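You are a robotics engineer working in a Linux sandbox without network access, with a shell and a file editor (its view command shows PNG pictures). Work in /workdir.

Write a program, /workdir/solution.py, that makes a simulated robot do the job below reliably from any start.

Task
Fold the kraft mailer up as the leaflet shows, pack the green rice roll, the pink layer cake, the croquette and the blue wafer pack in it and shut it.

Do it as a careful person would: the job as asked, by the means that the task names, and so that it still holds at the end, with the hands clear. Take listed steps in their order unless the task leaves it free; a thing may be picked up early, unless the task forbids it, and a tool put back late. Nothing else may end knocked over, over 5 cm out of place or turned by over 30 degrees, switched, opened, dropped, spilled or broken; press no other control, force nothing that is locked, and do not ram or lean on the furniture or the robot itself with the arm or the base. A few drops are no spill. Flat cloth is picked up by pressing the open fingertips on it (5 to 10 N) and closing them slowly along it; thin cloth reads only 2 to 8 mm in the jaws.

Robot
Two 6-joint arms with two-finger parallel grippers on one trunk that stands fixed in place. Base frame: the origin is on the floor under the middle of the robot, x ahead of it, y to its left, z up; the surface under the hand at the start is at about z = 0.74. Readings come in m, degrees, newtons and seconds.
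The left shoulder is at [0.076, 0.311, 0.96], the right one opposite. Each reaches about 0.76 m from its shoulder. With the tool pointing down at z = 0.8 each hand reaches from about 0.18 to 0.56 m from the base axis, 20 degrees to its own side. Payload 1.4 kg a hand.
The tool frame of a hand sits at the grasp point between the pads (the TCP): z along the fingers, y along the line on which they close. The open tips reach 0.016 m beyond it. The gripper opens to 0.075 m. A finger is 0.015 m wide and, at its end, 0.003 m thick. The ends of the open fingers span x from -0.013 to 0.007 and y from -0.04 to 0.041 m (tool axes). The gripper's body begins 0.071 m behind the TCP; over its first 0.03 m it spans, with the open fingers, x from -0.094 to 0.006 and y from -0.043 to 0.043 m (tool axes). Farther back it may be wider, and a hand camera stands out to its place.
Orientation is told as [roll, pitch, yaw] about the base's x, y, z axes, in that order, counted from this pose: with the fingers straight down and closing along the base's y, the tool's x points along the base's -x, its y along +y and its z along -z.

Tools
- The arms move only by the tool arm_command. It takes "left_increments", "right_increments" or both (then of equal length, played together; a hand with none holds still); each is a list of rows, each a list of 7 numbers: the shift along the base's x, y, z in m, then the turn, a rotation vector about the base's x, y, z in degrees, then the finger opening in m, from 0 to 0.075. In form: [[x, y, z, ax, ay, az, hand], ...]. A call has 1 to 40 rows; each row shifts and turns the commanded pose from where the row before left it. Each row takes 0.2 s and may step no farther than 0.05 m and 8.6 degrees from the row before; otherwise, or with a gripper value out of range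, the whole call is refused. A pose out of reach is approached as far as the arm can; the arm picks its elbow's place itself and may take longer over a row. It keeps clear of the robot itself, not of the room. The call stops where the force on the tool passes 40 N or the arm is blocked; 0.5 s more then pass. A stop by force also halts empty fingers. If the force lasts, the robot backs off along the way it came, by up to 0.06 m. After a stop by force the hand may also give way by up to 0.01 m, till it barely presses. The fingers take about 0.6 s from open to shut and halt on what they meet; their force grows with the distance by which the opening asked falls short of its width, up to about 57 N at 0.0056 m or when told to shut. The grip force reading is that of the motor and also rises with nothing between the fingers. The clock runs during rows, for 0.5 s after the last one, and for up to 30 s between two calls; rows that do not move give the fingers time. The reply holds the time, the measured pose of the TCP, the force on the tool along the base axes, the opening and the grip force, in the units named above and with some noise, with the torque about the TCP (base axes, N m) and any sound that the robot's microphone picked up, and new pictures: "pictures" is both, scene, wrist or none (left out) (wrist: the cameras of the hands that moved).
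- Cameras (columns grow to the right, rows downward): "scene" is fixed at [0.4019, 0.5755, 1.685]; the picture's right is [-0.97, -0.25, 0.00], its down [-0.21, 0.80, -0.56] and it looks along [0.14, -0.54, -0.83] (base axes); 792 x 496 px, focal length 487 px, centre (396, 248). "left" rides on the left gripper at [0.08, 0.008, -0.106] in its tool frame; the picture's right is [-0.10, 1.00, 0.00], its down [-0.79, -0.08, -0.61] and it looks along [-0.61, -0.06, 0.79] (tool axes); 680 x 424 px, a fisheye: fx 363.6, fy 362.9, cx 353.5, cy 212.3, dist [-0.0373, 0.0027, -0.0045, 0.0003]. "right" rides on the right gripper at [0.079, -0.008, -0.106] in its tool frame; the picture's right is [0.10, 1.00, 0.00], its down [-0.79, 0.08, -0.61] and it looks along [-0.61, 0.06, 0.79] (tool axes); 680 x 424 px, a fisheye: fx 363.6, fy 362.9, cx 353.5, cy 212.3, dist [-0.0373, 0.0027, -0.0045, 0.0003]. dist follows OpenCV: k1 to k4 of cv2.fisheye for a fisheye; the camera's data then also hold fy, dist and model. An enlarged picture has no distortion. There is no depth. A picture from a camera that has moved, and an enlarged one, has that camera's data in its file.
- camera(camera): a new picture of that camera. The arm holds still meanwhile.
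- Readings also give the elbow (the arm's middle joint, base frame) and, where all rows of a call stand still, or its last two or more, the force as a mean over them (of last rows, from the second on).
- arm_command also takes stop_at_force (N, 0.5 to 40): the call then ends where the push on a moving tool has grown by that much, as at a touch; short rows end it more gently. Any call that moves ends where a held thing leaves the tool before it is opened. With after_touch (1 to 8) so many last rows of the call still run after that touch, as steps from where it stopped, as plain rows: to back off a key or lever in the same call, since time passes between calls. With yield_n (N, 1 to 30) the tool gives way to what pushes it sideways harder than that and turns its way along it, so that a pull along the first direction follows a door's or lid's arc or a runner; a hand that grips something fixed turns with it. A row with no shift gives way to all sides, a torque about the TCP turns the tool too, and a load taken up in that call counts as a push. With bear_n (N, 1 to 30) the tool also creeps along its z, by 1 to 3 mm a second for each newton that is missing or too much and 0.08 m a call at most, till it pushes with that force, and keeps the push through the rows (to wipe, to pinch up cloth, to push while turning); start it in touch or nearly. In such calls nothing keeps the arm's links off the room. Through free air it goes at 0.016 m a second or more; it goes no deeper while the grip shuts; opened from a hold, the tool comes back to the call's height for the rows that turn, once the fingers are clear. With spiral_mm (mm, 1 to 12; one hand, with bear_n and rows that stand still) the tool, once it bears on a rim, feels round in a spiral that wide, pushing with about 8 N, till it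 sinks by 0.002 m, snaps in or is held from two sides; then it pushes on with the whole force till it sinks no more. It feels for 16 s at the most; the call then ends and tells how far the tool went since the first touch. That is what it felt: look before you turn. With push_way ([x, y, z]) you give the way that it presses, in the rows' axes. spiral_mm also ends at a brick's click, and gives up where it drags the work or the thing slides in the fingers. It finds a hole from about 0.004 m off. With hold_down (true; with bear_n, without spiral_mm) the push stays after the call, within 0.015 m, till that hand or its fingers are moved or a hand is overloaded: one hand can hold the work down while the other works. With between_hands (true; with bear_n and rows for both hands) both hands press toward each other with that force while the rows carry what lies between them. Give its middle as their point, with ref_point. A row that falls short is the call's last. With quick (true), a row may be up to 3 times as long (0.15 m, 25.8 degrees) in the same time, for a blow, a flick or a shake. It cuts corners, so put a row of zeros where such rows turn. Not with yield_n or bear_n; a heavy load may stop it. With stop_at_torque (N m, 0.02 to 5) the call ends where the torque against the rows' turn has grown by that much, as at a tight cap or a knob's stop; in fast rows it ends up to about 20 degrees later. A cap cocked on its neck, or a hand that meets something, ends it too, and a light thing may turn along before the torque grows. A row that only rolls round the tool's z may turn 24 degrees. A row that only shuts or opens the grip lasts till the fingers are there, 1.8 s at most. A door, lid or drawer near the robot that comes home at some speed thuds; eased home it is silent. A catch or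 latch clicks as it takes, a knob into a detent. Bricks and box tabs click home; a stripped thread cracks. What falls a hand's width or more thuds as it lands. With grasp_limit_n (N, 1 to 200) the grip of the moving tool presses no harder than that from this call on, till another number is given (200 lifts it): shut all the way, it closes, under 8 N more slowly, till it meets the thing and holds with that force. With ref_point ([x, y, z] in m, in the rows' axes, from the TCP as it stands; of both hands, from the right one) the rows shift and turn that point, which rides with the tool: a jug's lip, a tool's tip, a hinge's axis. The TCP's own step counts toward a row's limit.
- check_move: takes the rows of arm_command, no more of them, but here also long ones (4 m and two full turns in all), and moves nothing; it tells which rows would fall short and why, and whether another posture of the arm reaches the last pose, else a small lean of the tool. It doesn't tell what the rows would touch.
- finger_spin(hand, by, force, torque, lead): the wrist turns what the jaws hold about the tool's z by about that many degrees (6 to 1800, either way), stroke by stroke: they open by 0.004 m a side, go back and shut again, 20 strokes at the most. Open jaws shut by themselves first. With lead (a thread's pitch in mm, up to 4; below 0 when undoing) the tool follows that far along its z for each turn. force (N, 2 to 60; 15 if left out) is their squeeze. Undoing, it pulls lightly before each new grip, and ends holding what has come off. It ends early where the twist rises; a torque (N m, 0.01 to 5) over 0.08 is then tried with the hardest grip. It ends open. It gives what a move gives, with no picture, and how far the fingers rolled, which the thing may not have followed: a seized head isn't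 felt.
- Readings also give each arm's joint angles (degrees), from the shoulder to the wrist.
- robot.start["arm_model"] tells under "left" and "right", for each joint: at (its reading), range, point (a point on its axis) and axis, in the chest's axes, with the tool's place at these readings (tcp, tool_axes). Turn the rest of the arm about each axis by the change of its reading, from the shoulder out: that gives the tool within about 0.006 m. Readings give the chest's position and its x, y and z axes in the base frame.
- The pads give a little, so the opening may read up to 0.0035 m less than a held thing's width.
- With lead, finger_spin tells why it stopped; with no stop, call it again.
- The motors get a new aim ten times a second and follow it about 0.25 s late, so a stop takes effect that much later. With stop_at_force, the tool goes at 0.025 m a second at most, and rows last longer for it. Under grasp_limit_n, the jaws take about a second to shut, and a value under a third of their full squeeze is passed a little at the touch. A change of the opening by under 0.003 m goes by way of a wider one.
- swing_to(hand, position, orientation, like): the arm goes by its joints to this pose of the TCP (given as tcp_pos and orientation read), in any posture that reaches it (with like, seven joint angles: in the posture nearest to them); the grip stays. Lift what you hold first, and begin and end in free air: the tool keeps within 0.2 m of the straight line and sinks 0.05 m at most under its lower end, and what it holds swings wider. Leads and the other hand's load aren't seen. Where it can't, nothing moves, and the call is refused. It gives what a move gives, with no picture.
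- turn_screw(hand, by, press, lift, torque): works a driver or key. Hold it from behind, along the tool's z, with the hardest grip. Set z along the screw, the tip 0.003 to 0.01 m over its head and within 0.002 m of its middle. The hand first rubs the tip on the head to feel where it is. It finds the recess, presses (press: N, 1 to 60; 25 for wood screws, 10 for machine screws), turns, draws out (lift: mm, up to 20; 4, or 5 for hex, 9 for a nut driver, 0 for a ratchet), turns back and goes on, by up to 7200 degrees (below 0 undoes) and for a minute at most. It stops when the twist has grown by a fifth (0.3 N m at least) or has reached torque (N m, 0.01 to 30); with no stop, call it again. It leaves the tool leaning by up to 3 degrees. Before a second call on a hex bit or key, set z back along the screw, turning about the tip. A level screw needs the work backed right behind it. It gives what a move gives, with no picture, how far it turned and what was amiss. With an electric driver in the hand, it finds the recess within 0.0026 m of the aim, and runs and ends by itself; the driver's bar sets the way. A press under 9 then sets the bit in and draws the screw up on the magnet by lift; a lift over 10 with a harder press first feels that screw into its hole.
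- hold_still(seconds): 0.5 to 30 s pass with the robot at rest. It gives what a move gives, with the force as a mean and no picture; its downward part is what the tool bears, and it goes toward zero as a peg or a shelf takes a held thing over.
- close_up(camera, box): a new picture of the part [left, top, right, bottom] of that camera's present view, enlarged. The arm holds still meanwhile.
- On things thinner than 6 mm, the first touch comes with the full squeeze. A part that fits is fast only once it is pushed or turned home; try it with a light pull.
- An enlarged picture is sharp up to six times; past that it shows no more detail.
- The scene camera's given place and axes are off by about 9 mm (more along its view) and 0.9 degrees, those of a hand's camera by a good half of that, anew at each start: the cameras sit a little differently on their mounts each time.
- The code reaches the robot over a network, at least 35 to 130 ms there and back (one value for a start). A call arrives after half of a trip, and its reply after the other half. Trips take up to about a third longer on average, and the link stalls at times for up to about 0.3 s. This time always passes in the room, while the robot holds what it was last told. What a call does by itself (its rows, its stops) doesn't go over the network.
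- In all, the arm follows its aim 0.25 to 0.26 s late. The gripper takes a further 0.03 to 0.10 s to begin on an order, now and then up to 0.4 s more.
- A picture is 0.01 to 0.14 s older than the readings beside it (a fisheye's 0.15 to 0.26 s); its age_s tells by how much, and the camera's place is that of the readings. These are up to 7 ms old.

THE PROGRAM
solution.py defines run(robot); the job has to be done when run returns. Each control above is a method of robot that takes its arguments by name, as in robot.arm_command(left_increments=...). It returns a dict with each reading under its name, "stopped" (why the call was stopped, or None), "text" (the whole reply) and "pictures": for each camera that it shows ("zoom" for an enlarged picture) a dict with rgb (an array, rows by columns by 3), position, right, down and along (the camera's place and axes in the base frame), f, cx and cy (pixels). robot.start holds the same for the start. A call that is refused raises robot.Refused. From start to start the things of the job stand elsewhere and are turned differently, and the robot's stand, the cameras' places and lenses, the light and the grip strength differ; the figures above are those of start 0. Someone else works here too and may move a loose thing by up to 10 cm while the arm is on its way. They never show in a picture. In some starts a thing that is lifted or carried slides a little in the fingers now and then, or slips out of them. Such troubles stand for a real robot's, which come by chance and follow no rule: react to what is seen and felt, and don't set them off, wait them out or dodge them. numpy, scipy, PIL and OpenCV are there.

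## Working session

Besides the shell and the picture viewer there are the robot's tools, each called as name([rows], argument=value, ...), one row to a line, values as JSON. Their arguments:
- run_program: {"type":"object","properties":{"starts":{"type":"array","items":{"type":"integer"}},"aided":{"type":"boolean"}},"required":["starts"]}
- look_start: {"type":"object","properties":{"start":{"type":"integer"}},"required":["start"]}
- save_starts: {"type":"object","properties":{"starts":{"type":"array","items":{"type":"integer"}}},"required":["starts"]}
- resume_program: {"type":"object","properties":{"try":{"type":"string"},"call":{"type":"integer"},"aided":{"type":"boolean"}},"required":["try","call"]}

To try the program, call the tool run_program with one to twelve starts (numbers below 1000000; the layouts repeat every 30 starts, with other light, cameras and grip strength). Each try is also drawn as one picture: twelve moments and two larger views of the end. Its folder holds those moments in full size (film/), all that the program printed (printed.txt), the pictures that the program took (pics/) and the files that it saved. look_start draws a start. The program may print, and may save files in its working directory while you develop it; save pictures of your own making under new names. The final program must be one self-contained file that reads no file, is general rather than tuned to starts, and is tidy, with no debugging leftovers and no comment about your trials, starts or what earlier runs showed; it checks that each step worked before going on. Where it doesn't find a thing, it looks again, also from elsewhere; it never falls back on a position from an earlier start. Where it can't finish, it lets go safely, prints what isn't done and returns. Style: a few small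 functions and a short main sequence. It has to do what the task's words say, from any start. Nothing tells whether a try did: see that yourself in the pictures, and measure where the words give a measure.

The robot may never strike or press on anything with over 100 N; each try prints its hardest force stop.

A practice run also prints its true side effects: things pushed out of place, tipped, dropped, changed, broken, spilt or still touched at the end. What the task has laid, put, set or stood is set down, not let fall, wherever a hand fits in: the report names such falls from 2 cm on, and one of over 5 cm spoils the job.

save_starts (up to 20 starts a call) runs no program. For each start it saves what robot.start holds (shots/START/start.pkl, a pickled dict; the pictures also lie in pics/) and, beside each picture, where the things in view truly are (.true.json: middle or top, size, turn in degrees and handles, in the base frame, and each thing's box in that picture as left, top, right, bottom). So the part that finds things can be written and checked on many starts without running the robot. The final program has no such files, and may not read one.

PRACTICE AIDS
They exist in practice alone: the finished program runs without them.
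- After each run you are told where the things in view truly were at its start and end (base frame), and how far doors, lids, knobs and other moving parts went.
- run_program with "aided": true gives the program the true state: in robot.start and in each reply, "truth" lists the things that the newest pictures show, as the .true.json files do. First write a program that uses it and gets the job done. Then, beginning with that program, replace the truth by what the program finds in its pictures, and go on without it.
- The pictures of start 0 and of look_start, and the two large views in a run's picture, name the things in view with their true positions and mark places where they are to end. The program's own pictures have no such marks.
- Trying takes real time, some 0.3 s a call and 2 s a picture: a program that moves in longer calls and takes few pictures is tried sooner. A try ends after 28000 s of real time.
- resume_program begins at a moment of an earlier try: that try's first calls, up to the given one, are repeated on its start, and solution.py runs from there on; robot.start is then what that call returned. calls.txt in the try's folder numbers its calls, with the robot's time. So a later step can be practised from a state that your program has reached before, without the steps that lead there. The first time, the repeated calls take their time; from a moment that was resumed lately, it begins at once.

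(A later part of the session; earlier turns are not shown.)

```bash
cd /workdir; cat src/g_walls.py src/h_sides.py
```

```text
# ---------------------------------------------------------------- front and back wall

class Hinge:
    """Places and directions about a crease whose flap points `out` when flat and `up` when folded square."""

    def __init__(self, point, out, up=UP):
        self.point, self.out, self.up = point, out, up

    def way(self, degrees):
        return self.out * np.cos(np.radians(degrees)) + self.up * np.sin(np.radians(degrees))

    def at(self, degrees, lever, behind=0.0):
        """The place so many mm from the crease along a flap at this angle, and so many behind the flap."""
        return self.point + (lever * self.way(degrees) + behind * self.way(degrees - 90)) / 1000


def scoop(rig, name, hinge, length, angle):
    """Catch the edge of a flap that lies flat with one finger's pad, and raise the flap by an angle.

    A try that slips off still leaves the edge a little off the table, so that the next one gets under it.
    """
    hand, gap, force = rig.hands[name], 0.066, 5.0

    def pad(point, lean, push=np.zeros(3)):
        axes = tool_axes(leaning(hinge.out, lean), np.cross(UP, hinge.out) * SIDE[name])
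        return point - hinge.way(-lean) * gap / 2, axes, gap, push

    def beside(off, z, lean, forward=0.0, down=0.0):
        return pad(hinge.at(0, length + off, -z), lean, -forward * hinge.out - down * UP)

    def catch(lean):
        return [beside(off, z, lean, forward, down) for off, z, forward, down in (
            (9, 10, 0, 0), (9, 5, 0, 0), (9, 1, 0, 0), (9, -1, 0, 2), (6, -1, 2, 3), (2, -1, 4, 3), (-2, -1, force, 3),
            (-2, -1, force, 3), (0, -1, force, 2), (0, -1, force, 0))]

    rig.move({name: [beside(12, 80, 5), beside(12, 12, 5)]}, speed=0.045)
    rig.move({name: catch(4) + [beside(0, 1, 4, force), beside(0, 3, 4, force), beside(0, 3, 4), beside(12, 4, 4)]})
    for lean in (4, 4, 2, 2, 6, 6, 4, 4):
        rig.move({name: catch(lean)})
        before = hand.pose()[0] + hinge.way(-lean) * gap / 2
        rig.move({name: [beside(0, z, lean + more, force) for z, more in ((1, 0), (3, 0), (4, 5), (5, 12), (6, 18))]})
        flown = (before - hand.pose()[0] - hinge.way(-lean - 18) * gap / 2) @ hinge.out
        log('scoop', round(1000 * flown))  #D
        if flown < 0.009:
            break
        rig.move({name: [beside(0, 12, lean)]})
    first = np.degrees(10 / length)
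    rig.move({name: [pad(hinge.at(first, length), 38, -force * hinge.out)]
              + [pad(hinge.at(a, length - 15), 38, hinge.way(a + 90) * 150 / length - forward * hinge.out)
                 for a, forward in zip(np.linspace(2 * first, angle, 5), (force, 4, 2, 2, 2))]}, speed=0.02)
    rig.wait(3)
    rig.move({name: [pad(hinge.at(angle - 15, length - 15), 38), pad(hinge.at(angle - 20, length + 25), 38)]})


def sweep(rig, name, hinge, stations):
    """Push a wall round its crease with the shut fingers, through stations of angle, lever and lean."""
    path = []
    for a, b in zip(stations, stations[1:]):
        for angle, lever, lean in np.linspace(a, b, 2 + int(abs(b[0] - a[0]) / 10))[bool(path):]:
            axes = tool_axes(leaning(hinge.out, lean), np.cross(UP, hinge.out) * SIDE[name])
            push = hinge.way(angle + 90) * np.interp(angle, [20, 60, 135], [0, 130, 190]) / lever
            path.append((hinge.at(angle, lever, 3), axes, 0.0, push))
    rig.move({name: path}, speed=0.025)


class Hold:
    """One hand's pinch on a panel, by which it bends that panel's creases and holds or moves the whole box.

    The point and the directions of the wrist and of the hand camera are given in the flat blank.
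    """

    def __init__(self, rig, name, panel, point, wrist, camera, clear=70):
        self.rig, self.name, self.panel, self.clear = rig, name, panel, clear
        self.point, self.wrist, self.camera = np.r_[point, 0.0][:3], unit([*wrist, 0]), unit([*camera, 0])

    def pose(self, card, off=0.0):
        R = card.R[NAMES.index(self.panel)]
        return card.on(self.panel, *(self.point + off * self.wrist)), tool_axes(R @ self.wrist, R @ self.camera)

    def held(self):
        return self.rig.holds.get(self.name) == self.panel

    def take(self):
        """Pinch the panel, unless the hand has it already."""
        rig, name = self.rig, self.name
        if not self.held():
            rig.travel({name: (*self.pose(rig.belief.card(), self.clear), 0.04)})
            card = rig.look(name)
            tip, axes = self.pose(card)
            rig.move({name: [(*self.pose(card, self.clear), 0.04), (tip, axes, 0.04)]}, speed=0.02)
            log('take', name, self.panel, 1000 * (rig.hands[name].pose()[0] - tip) @ axes)  #D
            if (tip - rig.hands[name].pose()[0]) @ axes[:, 2] > 0.01:
                raise Failed(f'the {name} fingers landed on an edge')
            rig.move({name: [(None, None, 0.02), (None, None, 0.01), (None, None, 0.0)]}, rest=2)
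            if rig.hands[name].opening < 0.00055:
                raise Failed(f'the {name} hand missed the panel that it was to pinch')
            rig.holds[name] = self.panel
        return self

    def lead(self, end, lift=0.0, force=3.0):
        """Move the hand as its panel moves when the mailer goes over to another state."""
        belief, pose = self.rig.belief, self.rig.riding(self.name, self.panel)
        path = [(*pose(Card(state)), -force * UP) for state in np.linspace(belief.x[belief.CARD], end, 7)]
        if lift:
            tip = path[-1][0]
            path = ([(tip + UP * lift, axes, 0.0) for tip, axes, _, _ in path[:1] + path]
                    + [(tip + UP * z, None, None) for z in np.linspace(lift, 0, 5)[1:]]
                    + [(tip, None, None, -share * force * UP) for share in (0.5, 1.0)])
        self.rig.move({self.name: path[1:]}, speed=0.02, turning=6)

    def bend(self, angles, force=3.0):
        belief = self.rig.belief
        end = belief.x.copy()
        end[[belief.index(crease) for crease in angles]] = np.radians(list(angles.values()))
        self.lead(end[belief.CARD], force=force)
        for crease, angle in angles.items():
            belief.expect(crease, angle, 3)
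        belief.loosen(3, 1.5)

    def carry(self, x, y, yaw):
        belief = self.rig.belief
        end = belief.x[belief.CARD].copy()
        end[:3] = x, y, end[2] + np.radians(wrap(yaw - np.degrees(end[2])))
        self.lead(end, lift=0.012)
        belief.x[belief.CARD] = end
        belief.loosen(5, 3)

    def roll(self, degrees, force=3.0):
        """Tip the box by so much about its edge on this hand's side."""
        card = self.rig.belief.card()
        (tip, axes), edge = self.rig.hands[self.name].aim, card.at(-SIDE[self.name] * 92, 0, 0)
        R = spin(card.way(0, -SIDE[self.name]), degrees)
        self.rig.move({self.name: [(edge + R @ (tip - edge), R @ axes, 0.0, -force * UP)]}, turning=4)

    def release(self):
        if self.held():
            tip, axes = self.rig.hands[self.name].aim
            self.rig.holds[self.name] = None
            self.rig.move({self.name: [(None, None, width) for width in (0.004, 0.008, 0.014, 0.022, 0.03)]
                           + [(tip - (self.clear + 10) / 1000 * axes[:, 2], None, None)]})
            self.rig.belief.loosen(3, 1.5)


def front_hold(rig, name):
    u = -SIDE[name]
    return Hold(rig, name, 'front', (u * 59, -100), (u * 0.47, -1), (u, 0))


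def flatten_front(rig, name, force):
    """With the outer finger of the hand that pinches it, press the front wall down and let it rise again.

    Returns whether the wall went nearly flat.
    """
    card, hand, gap = rig.belief.card(), rig.hands[name], 0.04
    hinge = Hinge(card.at(-SIDE[name] * 64, -58, 0.8), card.way(0, -1))
    axes = tool_axes(slanted(card, name, 27, 25), card.way(-SIDE[name], 0))
    across = axes[:, 1] * np.sign(axes[:, 1] @ card.way(0, 1)) * gap / 2

    def pad(angle, push=0.0, down=0.0, lever=48):
        return hinge.at(angle, lever, 2) + across, axes, gap, push * hinge.way(angle + 90) - down * UP

    rig.holds[name] = None
    rig.move({name: [pad(88), pad(100, 2, 1), pad(115, 3, 2), pad(130, 4, 2), pad(145, 7, 2), pad(155, force - 2),
                     pad(163, force)]}, speed=0.015)
    rig.wait(8)
    peek(rig, name)  #D
    _, ahead, higher = card.local(hand.pose()[0]) - card.local(hand.aim[0])
    rig.move({name: [pad(145, 4), pad(130), pad(115), pad(100), pad(92), (pad(92)[0] - 0.07 * axes[:, 2], None, None)]})
    rig.belief.loosen(3, 1.5)
    if ahead < -12:
        raise Failed('the finger slid off the front wall')
    rig.belief.expect('front', 98, 6)
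    for side in 'LR':
        rig.belief.expect('front ear ' + side, -40, 8)
    return higher < 5


def crease_front(rig):
    """While one hand holds the base down, the other lifts the front wall off the table."""
    card, name, holder, side = rig.belief.card(), rig.front_hand, rig.lid_hand, SIDE[rig.lid_hand]
    rig.press_on(holder, card.at(30 * side, 15, 1.6), tool_axes(leaning(card.way(0, 1), 45), card.way(-side, 0)), 20)
    card = rig.look(name)
    for _ in range(4):
        if card.angle['front'] < 25:
            scoop(rig, name, Hinge(card.at(30 * side, -58, 0.8), card.way(0, -1)), 61, 74)
            rig.belief.expect('front', 25, 12)
            card = rig.look(name, unsure=['front'])
    if card.angle['front'] < 25:
        raise Failed('the front wall could not be lifted off the table')
    rig.move({name: [(card.at(30 * side, -130, 90), None, None)]})
    rig.lift_off(holder)
    rig.belief.expect('front', card.angle['front'] - 6, 5)


def get_under_lid(rig):
    """One hand presses the front wall down, which tips the blank up, and the other slides its fingers under the lid."""
    card, name, tipper, side = rig.belief.card(), rig.lid_hand, rig.front_hand, SIDE[rig.lid_hand]
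    axes = tool_axes(leaning(card.way(0, -1), 15), card.way(-side, 0))
    rig.travel({name: (card.at(0, 330, 90), tool_axes(leaning(card.way(0, 1), 55), card.way(-side, 0)), 0.0),
                tipper: (card.at(0, -80, 90), axes, 0.0)})
    card = rig.look(*HANDS, mm=4)
    front, back = (Hinge(card.at(0, v * 58, 0.8), card.way(0, v)) for v in (-1, 1))
    under, flat = max(4, card.angle['back'] - 12), card.angle['back'] < 16
    arc = [(front.at(angle, 42, -1), None, None) for angle in np.linspace(card.angle['front'] + 20, 0, 8)]
    sweep(rig, name, back, [(under + 12, 275, 55), (under, 265, 55)])
    if flat:
        rig.move({tipper: arc + [(None, None, None, -2 * UP)]}, speed=0.02)
    peek(rig, tipper)  #D
    sweep(rig, name, back, [(under, 265, 55), (under, 205, 55)])
    if flat:
        rig.move({tipper: arc[::-1] + [(card.at(0, -70, 90), None, None)]}, speed=0.02)
    return under


def raise_back(rig):
    """While one hand holds the base down, the other bends the back wall over until it will stay upright."""
    name, holder, side = rig.lid_hand, rig.front_hand, SIDE[rig.lid_hand]
    under, card = get_under_lid(rig), rig.belief.card()
    rig.press_on(holder, card.at(0, -28, 1.6), tool_axes(leaning(card.way(0, -1), 45), card.way(-side, 0)), 20)
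    rig.belief.expect('back', under + 4, 4)
    card = rig.look(*HANDS, mm=5)
    hinge = Hinge(card.at(0, 58, 0.8), card.way(0, 1))
    sweep(rig, name, hinge, [(under, 205, 55), (max(under, 55), 210, 55), (70, 170, 55), (75, 45, 50), (120, 45, 30),
                             (153, 45, 22)])
    rig.wait(15)
    peek(rig, name)  #D
    sweep(rig, name, hinge, [(153, 45, 22), (70, 45, 35), (55, 80, 45)])
    for crease, angle in (('back', 82), ('lid', 0), ('back ear L', -6), ('back ear R', -6)):
        rig.belief.expect(crease, angle, 6)
    rig.move({name: [(card.at(0, 200, 120), None, None)]}, speed=0.045)
    rig.travel({name: (card.at(-60 * side, 290, 240), tool_axes(UP, side * LEFT), 0.075)})
    rig.lift_off(holder, 0.05)
    if rig.look(*HANDS, unsure=['back']).angle['back'] < 68:
        raise Failed('the back wall did not stay up')


def turn_round(rig):
    """Carry the mailer round by its front wall, so that this wall faces the robot."""
    name, side = rig.front_hand, SIDE[rig.lid_hand]
    x, y, bearing = rig.station(0.25, 0.42)
    yaw = bearing - 90 + 15 * side
    hold = Hold(rig, name, 'front', (40 * side, -100), (0, -1), (-side, 0)).take()
    hold.bend({'front': 88})
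    rig.wait(4)
    hold.bend({'front': 78})
    hold.carry(x + 0.015, y, yaw)
    rig.look(rig.lid_hand)
    hold.bend({'front': 56})
    hold.release()
    rig.belief.expect('front', 50, 8)
    rig.park(name)
    if abs(wrap(rig.look(*HANDS, mm=6, unsure=['front', 'back']).yaw - yaw)) > 25:
        raise Failed('the mailer could not be turned round')


def raise_front(rig):
    """Square the mailer and bend its front wall so far that it stands upright by itself."""
    name, holder, side = rig.lid_hand, rig.front_hand, SIDE[rig.lid_hand]
    x, y, bearing = rig.station(0.25, 0.42)
    hold = front_hold(rig, name).take()
    hold.bend({'front': 90})
    hold.carry(x, y, bearing - 90)
    card = rig.look(holder, unsure=['front', 'back'])
    if not card.near(x, y, bearing - 90):
        raise Failed('the mailer could not be set square')
    rig.press_on(holder, card.at(34 * side, 26, 1.6), tool_axes(slanted(card, holder, 30, 18), card.way(side, 0)), 25)
    for force in (15, 19, 23):
        hold.take()
        if flatten_front(rig, name, force):
            break
    rig.lift_off(holder)
    rig.park(*HANDS)
    if rig.look(*HANDS, unsure=['front']).angle['front'] < 85:
        raise Failed('the front wall did not stay up')


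# ---------------------------------------------------------------- ears and side walls

LETTER = {'left': 'L', 'right': 'R'}
BACK_STOP = 91.5  # the angle at which the back wall's folded ears meet the base


def slanted(card, name, outward, forward):
    """The direction that leans from the vertical to the hand's own side and to the box's front by these angles."""
    return unit(UP + np.tan(np.radians(outward)) * card.way(-SIDE[name], 0) + np.tan(np.radians(forward)) * card.way(0, -1))


def fold_ear(rig, name, wall, most=172):
    """Sweep the ear on this hand's side of the front or back wall round, nearly flat against that wall."""
    card, back = rig.belief.card(), wall == 'back'
    own, ear = card.way(-SIDE[name], 0), f'{wall} ear {LETTER[name]}'
    hinge = Hinge(card.on(wall, -SIDE[name] * 89.4, 84 if back else -84), own, card.R[NAMES.index(wall)][:, 2])
    axes = tool_axes(slanted(card, name, *((42, 22) if back else (25, -8))), own + 0.45 * back * card.way(0, 1))
    first = min(card.angle[ear], 60) - 6
    rig.move({name: [(hinge.at(first, 110, 12) + UP * 0.06, axes, 0.0), (hinge.at(first, 85, 12), None, None),
                     (hinge.at(first, 37, 10), None, None)]}, speed=0.04)
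    rig.move({name: [(hinge.at(a, 35, 5) - UP * np.interp(a, [70, 130], [0, 0.012 * back]), None, None, 2.5 * hinge.way(a + 90))
                     for a in np.linspace(first, most, 11)[1:]]}, speed=0.02)
    rig.wait(5 if back else 1.5)
    peek(rig, name)  #D
    rig.move({name: [(hinge.at(a, 35, 5), None, None) for a in range(most - 20, 45, -20)]
              + [(hinge.at(30, 90) + UP * 0.05, None, None)]})
    rig.belief.expect(ear, 90, 8)
    rig.belief.doubt('back', 5)


def side_path(card, name):
    """The open hand's way to a side flap, and its way round it: it raises the flap and rolls the inner wall down."""
    own, front, u = card.way(-SIDE[name], 0), card.way(0, -1), -SIDE[name]
    foot, top = Hinge(card.at(u * 91.7, -15, 0.8), own), Hinge(card.at(u * 88.5, -15, 62.8), UP, -own)

    def pose(hinge, angle, lever, outward, forward, gap, force):
        axes = spin(np.cross(UP, own), outward) @ tool_axes(leaning(front, forward), front)
        across = axes[:, 1] * np.sign(axes[:, 1] @ own)
        return hinge.at(angle, lever, 2) + across * gap / 2000, axes, gap / 1000, force * hinge.way(angle + 90)

    roll = [pose(top, 90, 46, 25, 25, 60, 2), pose(top, 120, 52, 18, 25, 55, 2), pose(top, 150, 52, 8, 25, 34, 1),
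            pose(top, 175, 50, 0, 25, 14, 0)]
    if card.angle['outer ' + LETTER[name]] > 30:
        return [pose(foot, 80, 90, 45, 25, 75, 0), pose(top, 55, 55, 42, 25, 72, 0)] + roll
    return [pose(foot, 8, 145, 35, 0, 0, 0), pose(foot, 7, 105, 40, 0, 0, 0), pose(foot, 30, 110, 45, 5, 0, 1),
            pose(foot, 50, 105, 45, 10, 0, 1), pose(foot, 70, 98, 35, 20, 25, 1), pose(foot, 90, 92, 25, 25, 45, 1.5),
            pose(top, 30, 34, 25, 25, 50, 3), pose(top, 60, 40, 25, 25, 55, 2.5)] + roll


def click_home(rig, name, holder, clicks):
    """Squeeze a rolled wall and push its inner layer down, harder each time, until so many tabs have clicked."""
    hand, tip = rig.hands[name], rig.hands[name].aim[0]
    for squeeze, push in ((28, 13), (40, 16), (40, 20), (55, 24)):
        rig.move({name: [(tip, None, 0.0)]}, grasp_limit_n=squeeze, rest=2)
        if hand.opening < 0.0035:
            return False
        if push > 16:
            holder.release()
        if hand.opening < 0.009:
            rig.move({name: [(tip, None, 0.0)]}, grasp_limit_n=0.75 * push, rest=1)
            rig.move({name: [(tip - UP * 0.003, None, 0.0, -push * UP)]}, rest=2)
        peek(rig, name, hand.opening, rig.clicks)  #D
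        if rig.clicks >= clicks:
            rig.move({name: [(tip, None, 0.0)]}, grasp_limit_n=200, rest=2)
            return True
    return False


def roll_side(rig, name, holder):
    """Raise the side wall on this hand's side, roll its inner wall down and press its tabs home."""
    belief, L = rig.belief, LETTER[name]
    path, creases = side_path(belief.card(), name), [f'{part} {L}' for part in ('outer', 'top', 'inner')]
    rig.move({name: [(path[0][0] + UP * 0.08, *path[0][1:3]), path[0]]}, speed=0.04)
    if path[0][0][2] < TABLE + 0.04:
        holder.roll(9)
        rig.move({name: [path[1]]})
        holder.roll(-9, 8)
    for back, part in ((88.5, path[1:-3]), (90, path[-3:])):
        holder.bend({'back': back}, force=5)
        peek(rig, name, 'back', back)  #D
        rig.move({name: part}, speed=0.015)
    peek(rig, name, 'rolled')  #D
    if click_home(rig, name, holder, 2 if name == rig.front_hand else 4):
        for crease in creases:
            belief.expect(crease, 90, 0.5)
        rig.holds[name] = creases[0]
        return
    rig.move({name: [pose[:3] for pose in path[:-5:-1]] + [(path[-4][0] + UP * 0.07, None, 0.075)]}, grasp_limit_n=200)
    rig.park(name)
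    for crease, angle in zip(creases, (30, 25, 35)):
        belief.expect(crease, angle, 12)
    if rig.look(name, 'scene', mm=5, unsure=creases).angle[creases[0]] < 30:
        belief.expect('back ear ' + L, 10, 12)
    raise Failed(f'the tabs of the {name} wall did not click home')


def side_hold(rig, name):
    u = -SIDE[name]
    return Hold(rig, name, 'outer ' + LETTER[name], (u * 124, -12, 2.5), (u, -0.55), (0, -1))


def ear_hold(rig, name):
    u = -SIDE[name]
    return Hold(rig, name, 'back ear ' + LETTER[name], (u * 120, 92), (u * 0.9, 1), (u, -0.9))


def open_ears(card, name):
    return [wall for wall in ('back', 'front') if card.angle[f'{wall} ear {LETTER[name]}'] < 72]


def fold_ears(rig, name):
    """Fold in both ears on one hand's side while the other hand holds the front wall."""
    card = rig.look(name, unsure=['back'])
    for _ in range(5):
        if open_ears(card, name):
            wall = open_ears(card, name)[0]
            fold_ear(rig, name, wall)
            card = rig.look(name, unsure=[f'{wall} ear {LETTER[name]}', 'back'])
    if open_ears(card, name):
        raise Failed(f'the {name} ears did not stay folded')


def first_ears(rig):
    name = rig.front_hand
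    if open_ears(rig.belief.card(), name):
        hold = front_hold(rig, rig.lid_hand).take()
        hold.bend({'front': 90})
        fold_ears(rig, name)
        hold.release()
        rig.belief.expect('front', 92, 4)
        rig.park(*HANDS)
    if open_ears(rig.look(*HANDS, unsure=['back', 'back ear ' + LETTER[name], 'front ear ' + LETTER[name]]), name):
        raise Failed(f'the {name} ears did not stay folded')


def second_ears(rig):
    front_hold(rig, rig.front_hand).take().bend({'front': 90})
    fold_ears(rig, rig.lid_hand)


def first_side(rig):
    """While one hand holds the back wall upright by its ear, the other rolls its side wall."""
    name = rig.front_hand
    if any(open_ears(rig.belief.card(), hand) for hand in HANDS):
        first_ears(rig)
        second_ears(rig)
    hold = ear_hold(rig, rig.lid_hand).take()
    hold.bend({'back': 93, hold.panel: 90}, force=8)
    front_hold(rig, name).release()
    rig.belief.expect('front', 92, 4)
    rig.park(name)
    if rig.look(name, unsure=['back']).angle['back'] < 82:
        raise Failed('the back wall could not be held upright')
    rig.belief.expect('back', BACK_STOP, 0.5)
    rig.hands[hold.name].aim = rig.hands[hold.name].pose()
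    roll_side(rig, name, hold)
    hold.release()
    rig.belief.expect('back', 89, 2)
    rig.park(hold.name)


def second_side(rig):
    """While one hand holds the finished side wall, the other rolls its own."""
    name, hold = rig.lid_hand, side_hold(rig, rig.front_hand).take()
    rig.look(name)
    roll_side(rig, name, hold)
    side_hold(rig, name).release()
    rig.park(name)


def centre_box(rig):
    """Set the box where both hands reach into it."""
    place = 0.442, rig.station(0.13, 0.0)[1], -90
    hold = side_hold(rig, rig.front_hand).take()
    hold.carry(*place)
    hold.release()
    rig.park(*HANDS)
    if not rig.look(*HANDS, 'scene', mm=5).near(*place):
        raise Failed('the box could not be set in place')
```

```bash
cd /workdir; cat src/i_pack.py src/j_lid.py src/k_main.py
```

```text
# ---------------------------------------------------------------- packing

class Snack:
    """A snack's hand, hue and least colour strength, size, the shape of its coloured part, and its place in the box."""

    def __init__(self, name, hand, hue, strength, size, corner, foot, slot):
        self.name, self.hand, self.hue, self.strength, self.slot = name, hand, hue, strength, slot
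        self.size = np.array(size) / 1000
        ball = unit(np.array([p for p in np.ndindex(3, 3, 3) if p != (1, 1, 1)]) - 1) * corner / 1000
        core = np.array(list(np.ndindex(2, 2, 2))) * 2 - 1
        self.shape = (core[:, None] * (self.size / 2 - corner / 1000) + ball).reshape(-1, 3)
        self.shape[:, 2] = np.maximum(self.shape[:, 2], foot / 1000 - self.size[2] / 2)

    def patches(self, picture):
        """The convex outlines of the patches of this snack's colour."""
        log = np.log(cv2.GaussianBlur(picture['rgb'].astype(np.float32), (0, 0), 0.8) + 8)
        colour = ((log[..., 0] - log[..., 1]) + 1j * (log[..., 2] - log[..., 1])) * np.exp(-1j * np.radians(self.hue))
        least = max(self.strength, np.percentile(colour.real, 90) + 0.1)
        mask = (colour.real > least) & (np.abs(colour.imag) < 0.4 * colour.real) & (log.max(2) > 3.6)
        mask = (cv2.blur(mask.astype(np.float32), (3, 3)) > 0.4).astype(np.uint8)
        near = int(0.016 * picture['f'] / max(picture['position'][2] - TABLE, 0.1))
        count, groups = cv2.connectedComponents(cv2.dilate(mask, np.ones((near, near))))
        patches = [np.argwhere((groups == k) & (mask > 0))[:, ::-1] for k in range(1, count)]
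        return [cv2.convexHull(np.ascontiguousarray(p, np.int32))[:, 0] + 0.5 for p in patches if len(p) > 25]

    def find(self, belief, picture, z=TABLE + 0.0135):
        """The snack's middle, the yaw of its length, and how well its patch fits (0 to 1); None if it is not seen."""
        cam, best = belief.camera(picture)[0], None

        def footprint(pixels):
            m = cv2.moments(cv2.convexHull((1000 * on_plane(cam, pixels, z)[:, :2]).astype(np.float32)))
            spread = np.sqrt(np.abs(np.linalg.eigvalsh([[m['mu20'], m['mu11']], [m['mu11'], m['mu02']]])) / max(m['m00'], 1))
            return (np.array([m['m10'], m['m01'], 0.0]) / max(m['m00'], 1) / 1000 + UP * z,
                    np.degrees(np.arctan2(2 * m['mu11'], m['mu20'] - m['mu02'])) / 2, spread + 1e-3)

        for patch in self.patches(picture):
            seen = middle, yaw, _ = footprint(patch)
            if not (0.12 < middle[0] < 0.85 and abs(middle[1]) < 0.7):
                continue
            for _ in range(6):
                drawn = footprint(project(cam, middle + self.shape @ spin(UP, yaw).T))
                middle, yaw = middle + seen[0] - drawn[0], yaw + np.clip(wrap(2 * (seen[1] - drawn[1])) / 2, -15, 15)
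            fit = np.prod(np.minimum(seen[2] / drawn[2], drawn[2] / seen[2]))
            if fit > 0.35 and (best is None or fit > best[2]):
                best = middle, yaw, fit
        return best


SNACKS = [Snack('green rice roll', 'left', -114, 0.35, (66, 28, 21), 8, 0, (-44, 34)),
          Snack('pink layer cake', 'left', 16, 0.38, (54, 32, 20), 1, 12, (-46, -19)),
          Snack('croquette', 'right', -64, 0.62, (66, 27, 21), 10, 0, (22, -19)),
          Snack('blue wafer pack', 'right', 124, 0.26, (61, 32, 18), 3, 0, (26, 34))]


def spot(rig, snack, *cameras):
    """The best sight of a snack in new pictures of these cameras, or None."""
    sights = [snack.find(rig.belief, rig.picture(camera)) for camera in cameras]
    return max([sight for sight in sights if sight], key=lambda sight: sight[2], default=None)


def search(rig, snack):
    """Look for a snack from several places until it is seen."""
    side = SIDE[snack.hand]
    for x, y, camera in ((0.38, 0.38, -AHEAD), (0.36, 0.25, side * LEFT), (0.34, 0.45, side * LEFT - AHEAD),
                         (0.34, 0.3, -side * LEFT - AHEAD), (0.45, 0.3, -AHEAD)):
        rig.travel({snack.hand: (np.array([x, side * y, 0.98]), tool_axes(UP, camera), 0.0)})
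        sight = spot(rig, snack, snack.hand)
        if not sight or sight[2] < 0.6:
            sight = max([s for s in (sight, spot(rig, snack, 'scene')) if s], key=lambda s: s[2], default=None)
        if sight:
            return sight
    raise Failed(f'the {snack.name} was not found')


def grip_axes(hand, sight):
    """The most upright way of the hand to span a snack that lies so; None if it is out of reach."""
    tip, yaw = sight[0] - UP * 0.0065, sight[1]
    home = unit((hand.chain.points[1] - tip) * [1, 1, 0])
    for lean, tilt, twist in ((0, 0, 0), (0, 6, 0), (12, 6, 0), (24, 8, 0), (24, 10, 12), (30, 10, 20), (34, 10, 27)):
        for way in sorted((spin(UP, yaw + half) @ AHEAD for half in (0, 180)), key=lambda way: -way @ home):
            way = spin(UP, np.clip(np.degrees(np.arcsin(np.cross(way, home)[2])), -twist, twist)) @ way
            across = np.cross(UP, way)
            axes = spin(way, -tilt * np.sign(across @ home)) @ tool_axes(leaning(way, lean), way)
            if all(hand.reaches(tip + UP * z, axes) for z in (0.0, 0.06)):
                return axes
    return None


def lower(rig, name, tip, slack):
    """Go gently down to a point. Returns whether the fingertips got to within so much of its height."""
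    rig.move({name: [(tip, None, None)]}, speed=0.007)
    return rig.hands[name].pose()[0][2] < tip[2] + slack


def holds(rig, snack):
    hand = rig.hands[snack.hand]
    return 0.014 < hand.opening < snack.size[1] + 0.008 and hand.squeeze > 4


def pick(rig, snack, sight, spare):
    """Close in on a snack, looking on the way, and take it with fingers this much wider. Returns whether it is held."""
    name, height = snack.hand, 0.06
    for _ in range(6):
        tip = sight[0] * [1, 1, 0] + UP * (TABLE + 0.007)
        axes = grip_axes(rig.hands[name], sight)
        if axes is None:
            return False
        across = unit(axes[:, 1] * [1, 1, 0])
        askew = abs(across @ spin(UP, sight[1]) @ AHEAD)
        rig.travel({name: (tip + UP * height, axes, snack.size[1] + spare + 0.02 * askew)})
        before, sight = sight, spot(rig, snack, name)
        log('pick', snack.name, height, sight and (sight[0] * 1000, round(sight[1]), round(sight[2], 2)), rig.robot.seen.get(snack.name, {}).get('centre'), rig.robot.seen.get(snack.name, {}).get('yaw'), 'lean', round(np.degrees(np.arccos(-axes[2, 2]))))  #D
        if not sight:
            return False
        shift = sight[0] - before[0]
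        if abs(shift @ across) > 0.009 or np.linalg.norm(shift) > 0.02 or abs(wrap(2 * (sight[1] - before[1]))) > 16:
            rig.move({name: [(tip + UP * 0.06, None, None)]})
            height = 0.06
        elif height > 0.03:
            height = 0.026
        else:
            tip += (shift + across * (shift @ across)) / 2
            if lower(rig, name, tip, 0.009):
                rig.move({name: [(None, None, 0.0)]}, grasp_limit_n=14, rest=2)
            rig.move({name: [(tip + UP * 0.04, None, None)]}, speed=0.012)
            return holds(rig, snack)
    return False


def set_down(rig, snack, tip):
    """Lower a held snack until it lies, open the fingers a little and draw them out along their length."""
    name, hand = snack.hand, rig.hands[snack.hand]
    lower(rig, name, tip, 1.0)
    rig.move({name: [(None, None, hand.opening + more) for more in (0.0, 0.004, 0.008)]}, grasp_limit_n=200, rest=1)
    rig.move({name: [(tip - 0.04 * hand.aim[1][:, 2], None, None)]}, speed=0.02)


def place(rig, snack):
    """Carry a snack into the box, where there is most room, then over to its place, and set it down there."""
    name, hand, belief, (u, v) = snack.hand, rig.hands[snack.hand], rig.belief, snack.slot
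    lean, forward = min(np.degrees(np.arcsin(-hand.aim[1][2, 0])), 22), 21 if v > 0 else 5

    def pose(u, v, z):
        card = belief.card()
        return card.at(u, v, z), tool_axes(slanted(card, name, lean, forward), card.way(-SIDE[name], 0)), None

    rig.travel({name: pose(-SIDE[name] * 180, -20, 48)})
    rig.move({name: [pose(-SIDE[name] * 160, -20, 95)]})
    for _ in range(4):
        if not holds(rig, snack):
            return
        rig.move({name: [pose(u, -18, 95)]})
        picture = rig.picture(name)
        belief.loosen(8, 4)
        belief.update([picture])
        tip = hand.pose()[0]
        sight = snack.find(belief, picture, tip[2] + 0.0065)
        off = np.clip(1000 * (sight[0] - tip) @ belief.card().axes[:, 0] - 4 * SIDE[name], -20, 20) if sight else 0.0
        log('held', snack.name, round(hand.opening, 4), sight and (belief.card().local(sight[0]) - belief.card().local(tip), round(sight[1]), round(sight[2], 2)))  #D
        way_in = np.sign(u) * 44 - off, min(v, 16)
        rig.move({name: [pose(*way_in, 80)]})
        if all(lower(rig, name, pose(*way_in, z)[0], 0.008) for z in (46, 19)):
            rig.move({name: [pose(u - off, v, 19)]}, speed=0.008)
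            set_down(rig, snack, pose(u - off, v, 3 + abs(forward) / 4)[0])
            rig.move({name: [pose(u, -18, 100)]})
            return
    rig.move({name: [pose(u, -18, 95), pose(-SIDE[name] * 190, -20, 95), pose(-SIDE[name] * 190, -20, 25)]})
    set_down(rig, snack, pose(-SIDE[name] * 190, -20, 6)[0])


def slide(rig, name, point, axes, way, force):
    """Press the shut fingertips on a point and move them on by a way, with what lies under them."""
    rig.travel({name: (point + UP * 0.05, axes, 0.0)})
    rig.move({name: [(point + UP * 0.025, None, None)]})
    lower(rig, name, point - UP * 0.004, 1.0)
    rig.move({name: [(point, None, None, -force * UP), (point + way, None, None, force * (0.5 * unit(way) - UP))]}, speed=0.01)
    rig.lift_off(name, 0.06)


def coax(rig, snack, sight):
    """Draw a snack that lies beyond the hand's grasp nearer, with its tray or else by its top. Returns its new sight."""
    name, hand = snack.hand, rig.hands[snack.hand]
    home = (hand.chain.points[1] - sight[0]) * [1, 1, 0]
    way = unit(home) * np.clip(np.linalg.norm(home) - 0.545, 0.04, 0.08)
    axes = hand.within_reach(sight[0] + UP * 0.03, tool_axes(UP, SIDE[name] * np.cross(home, UP) + 0.3 * home), 0.49)
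    rig.travel({name: (sight[0] + 0.03 * unit(home) + UP * 0.04, axes, 0.0)})
    middle, yaw, _ = spot(rig, snack, name) or sight
    beside = spin(UP, yaw) @ LEFT * 0.036
    beside *= np.sign(beside @ home)
    slide(rig, name, middle + beside - UP * 0.01, axes, way, 7)
    sight = search(rig, snack)
    log('coax', snack.name, middle * 1000, way * 1000, sight[0] * 1000)  #D
    if (sight[0] - middle) @ way > 0.35 * way @ way:
        rig.strokes_back.append((name, middle + beside / 2 - UP * 0.01 + 0.8 * way, axes, -way, 7))
        return sight
    slide(rig, name, sight[0] + UP * snack.size[2] / 2, axes, 0.035 * unit(way), 4)
    return search(rig, snack)


def too_far(rig, snack, sight, spare):
    """Whether a snack would be beyond the hand's grasp if it lay so much farther from the shoulder."""
    hand = rig.hands[snack.hand]
    away = unit((sight[0] - hand.chain.points[1]) * [1, 1, 0])
    return not in_box(rig, sight) and grip_axes(hand, (sight[0] + spare * away, sight[1])) is None


def in_box(rig, sight):
    return bool(sight) and (np.abs(rig.belief.card().local(sight[0])[:2]) < [88, 58]).all()


def pack_one(rig, snack, tries):
    """Make one try at packing a snack. Returns whether it is then seen to lie in the box."""
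    sight = search(rig, snack)
    for _ in range(3 * (tries > 0)):
        if too_far(rig, snack, sight, 0.008 * tries):
            sight = coax(rig, snack, sight)
    if not in_box(rig, sight) and pick(rig, snack, sight, (0.03, 0.03, 0.013)[tries % 3]):
        place(rig, snack)
        picture = rig.picture(snack.hand)
        rig.belief.loosen(5, 3)
        rig.belief.update([picture])
        sight = snack.find(rig.belief, picture, TABLE + 0.012)
        log('packed', snack.name, sight and (rig.belief.card().local(sight[0]), round(sight[1]), round(sight[2], 2)))  #D
    rig.move({snack.hand: [(np.maximum(rig.hands[snack.hand].aim[0], [0, -1, 0.86]), None, None)]})
    rig.park(snack.hand)
    return in_box(rig, sight)


def pack(rig):
    """Pack the snacks in turn; one that is far off or will not come waits until the others are in."""
    for tries in range(6):
        for snack in SNACKS:
            if snack.name not in rig.packed and pack_one(rig, snack, tries):
                rig.packed.add(snack.name)
    for snack in SNACKS:
        if snack.name not in rig.packed:
            raise Failed(f'the {snack.name} could not be packed')


def return_trays(rig):
    """Slide a tray that was drawn nearer back to where it stood."""
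    while rig.strokes_back:
        stroke = rig.strokes_back.pop()
        slide(rig, *stroke)
        rig.park(stroke[0])


# ---------------------------------------------------------------- the lid

def follow(rig, angles, poses, speed=0.02):
    """Take creases to new angles, with each hand posed by a function of the card."""
    belief = rig.belief
    end = belief.x.copy()
    end[[belief.index(crease) for crease in angles]] = np.radians(list(angles.values()))
    count = 2 + int(np.abs(end - belief.x).max() / np.radians(10))
    cards = [Card(state) for state in np.linspace(belief.x[belief.CARD], end[belief.CARD], count)[1:]]
    rig.move({name: [pose(card) for card in cards] for name, pose in poses.items()}, speed=speed, turning=6)
    for crease, angle in angles.items():
        belief.expect(crease, angle, 4)
    belief.loosen(3, 1.5)


def lid_hold(rig):
    return Hold(rig, 'right', 'lid', (53, 196, 0.8), (1.43, 1), (-1, 1.43))


def wing_hinge(card):
    lid = card.R[NAMES.index('lid')]
    return Hinge(card.on('lid', 83.3, 196), lid[:, 0], lid[:, 2])


def wing_path(card, hold):
    """The open hand's way round the right wing: one finger folds it flat, the other backs the lid."""
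    hinge, axes = wing_hinge(card), hold.pose(card)[1]
    stations = ((-15, 75, 20), (-20, 34, 20), (0, 32, 20), (30, 32, 32), (60, 32, 43), (90, 32, 45), (110, 32, 38),
                (130, 32, 27), (150, 31, 16), (170, 30, 6))
    return [(hinge.at(angle, lever, 2) - hinge.up * gap / 2000, axes, gap / 1000,
             np.interp(angle, [0, 90, 150], [0, 3, 0]) * hinge.way(angle + 90)) for angle, lever, gap in stations]


def fingertip(panel, point, axes, force):
    """A pose function for shut fingertips that push on the outer face of a panel."""
    k = NAMES.index(panel)
    return lambda card: (card.on(panel, *point), axes, 0.0, force * card.R[k][:, 2])


def right_wing(rig):
    """While the left hand steadies the lid, the right one folds its wing flat and pinches wing and lid together."""
    rig.look(*HANDS, mm=4)
    steady = Hold(rig, 'left', 'lid', (-60, 208), (-1.43, 1), (-1, -1.43), 85)
    steady.take()
    card, hold = rig.look('right'), lid_hold(rig)
    path = wing_path(card, hold)
    rig.travel({'right': (path[0][0] + card.axes @ [0.02, -0.04, 0.03], *path[0][1:3])})
    rig.move({'right': path[:1]})
    rig.move({'right': path[1:]}, speed=0.015)
    rig.move({'right': [(*hold.pose(card), 0.0)]}, rest=3)
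    rig.belief.expect('wing R', 172, 1)
    steady.release()


def left_wing(rig):
    """The left hand pushes its wing in, and the right one lowers the lid until that wing is inside the wall."""
    card = rig.look('left')
    axes = tool_axes(slanted(card, 'left', 55, 0), card.way(-1, 0))
    wing = fingertip('wing L', (-121, 192, -5), axes, 2)
    rig.move({'left': [(card.on('wing L', u, v, -12), axes, 0.0) for u, v in ((-175, 200), (-121, 192))]}, speed=0.04)
    follow(rig, {'wing L': 102}, {'left': wing})
    peek(rig, 'left')  #D
    follow(rig, {'lid': 45}, {'left': wing, 'right': rig.riding('right', 'lid')})
    card = rig.belief.card()
    rig.move({'left': [(card.on('wing L', -121, 192, -20), None, None),
                       (card.on('wing L', -121, 192, -60) + UP * 0.05, None, None)]})
    rig.belief.expect('wing L', 88, 4)


def tuck_in(rig):
    """The left fingertips bend the tuck and keep it bent while the right hand lowers it behind the front wall."""
    belief, k = rig.belief, NAMES.index('tuck')
    card = belief.card()
    axes = tool_axes(slanted(card, 'left', 25, 28), card.way(-1, 0))
    rig.travel({'left': (card.at(-130, -30, 210), axes, 0.0)})
    card = rig.look(*HANDS)
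    keep, first, force = rig.riding('right', 'lid'), card.angle['lid'], np.array([0.0, 0.0, 3.0])
    rig.move({'left': [(card.on('tuck', -5, 280, off), axes, 0.0) for off in (-35, -10)]})
    for lid, tuck in [(first, a) for a in range(10, 111, 10)] + [(46, 114), (52, 113), (58, 111), (64, 108), (72, 103)]:
        belief.expect('lid', lid, 3)
        belief.expect('tuck', tuck, 4)
        card = belief.card()
        goal = card.on('tuck', -5, 233.8 + np.interp(tuck if lid < 46 else 118, [80, 118], [47, 36]), -3)
        for _ in range(3):
            push = card.R[k] @ force
            rig.move({'left': [(goal, axes, 0.0, push)], 'right': [(*keep(card), -push * [1, 1, 0.7])]})
            short = (goal - rig.hands['left'].pose()[0]) @ card.R[k] * [0, 1, 1]
            force = np.clip(force + 200 * short, [0, -4, 0], [0, 4, 12])
            if np.linalg.norm(short) < 0.004:
                break
        if lid >= 46: peek(rig, 'left', force)  #D
    rig.move({'left': [(card.on('tuck', -5, 264, -25), None, None), (card.at(-20, -85, 135), None, None)],
              'right': [(None, None, None)]})
    belief.expect('tuck', 100, 5)


def shut_lid(rig):
    """The left hand takes the lid over, the right one draws out from under it, and the left one presses it shut."""
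    card = rig.belief.card()
    axes = tool_axes(slanted(card, 'left', 20, 0), card.way(-1, 0))
    rig.move({'left': [(card.on('lid', -15, 195, -40), axes, 0.0)]})
    card = rig.look('left')
    finger = fingertip('lid', (-15, 195, -2), axes, 3)
    rig.move({'left': [(card.on('lid', -15, 195, -8), axes, 0.0), finger(card)]}, speed=0.01)
    (tip, grip), (across, along, inward) = rig.hands['right'].aim, card.R[NAMES.index('lid')].T
    pivot = tip + 0.03 * across
    rig.move({'right': [(pivot + spin(along, a) @ (tip - pivot) - up * inward, spin(along, a) @ grip, gap) for a, gap, up in
                        ((0, 0.004, 0), (7, 0.009, 0), (14, 0.018, 0.002), (22, 0.032, 0.005))]}, turning=4)
    peek(rig, 'left')  #D
    tip, grip = rig.hands['right'].aim
    rig.move({'right': [(tip - 0.1 * grip[:, 2], None, None)]}, speed=0.015)
    rig.belief.expect('wing R', 100, 5)
    rig.park('right')
    rig.look('right', mm=8)
    press_lid(rig)


def press_lid(rig):
    """The left fingertips push the lid down onto the walls and hold it there a while."""
    card = rig.belief.card()
    finger = fingertip('lid', (-15, 195, -2), tool_axes(slanted(card, 'left', 20, 0), card.way(-1, 0)), 3)
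    follow(rig, {'lid': 90, 'tuck': 88}, {'left': finger})
    rig.move({'left': [(None, None, None, -8 * UP)]})
    rig.wait(6)
    peek(rig, 'left')  #D
    rig.lift_off('left')
    rig.park('left')
    rig.belief.expect('lid', 87, 6)
    if rig.look(*HANDS, 'scene').angle['lid'] < 86:
        raise Failed('the lid did not stay shut')


# ---------------------------------------------------------------- the job

STEPS = (lay_out, crease_front, raise_back, turn_round, raise_front, first_ears, second_ears, first_side, second_side,
         centre_box, pack, return_trays, right_wing, left_wing, tuck_in, shut_lid)


def let_go(rig):
    """Open both hands, draw them back and up, and see how the mailer stands."""
    troubles = Failed, rig.robot.Refused
    for name, hand in rig.hands.items():
        tip, axes = hand.pose()
        back = np.clip(0.93 - tip[2], 0, 0.08)
        with suppress(*troubles):
            rig.move({name: [(tip, axes, max(hand.opening, 0.012) + 0.012)]}, grasp_limit_n=200, rest=2)
            rig.move({name: [(tip + back * (0.4 * UP - axes[:, 2]), None, None)]}, speed=0.015)
    rig.holds.clear()
    for name in HANDS:
        with suppress(*troubles):
            rig.park(name)
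    boxed = min(rig.belief.card().angle['outer ' + side] for side in 'LR') > 45
    loose = [crease for crease in CREASES if crease.startswith(('lid', 'tuck', 'wing') if boxed else ('front', 'back'))]
    for crease in loose:
        rig.belief.doubt(crease, 4)
    rig.look(*HANDS, 'scene', mm=8, unsure=loose)


def attempt(rig, step):
    """Do a step, letting go and starting it afresh if it goes wrong. Returns what was wrong in the end, or None."""
    for _ in range(3):
        try:
            return step(rig)
        except (Failed, rig.robot.Refused) as error:
            trouble = error
            log('RETRY', step.__name__, error)  #D
            let_go(rig)
    return trouble


def run(robot):
    rig = Rig(robot)
    for k, step in enumerate(STEPS):
        trouble = attempt(rig, step)
        if trouble:
            print(f'Stopped: {trouble}. Not done:', ', '.join(s.__name__.replace('_', ' ') for s in STEPS[k:]))
            return
    print('The mailer is folded, packed and shut.')
```

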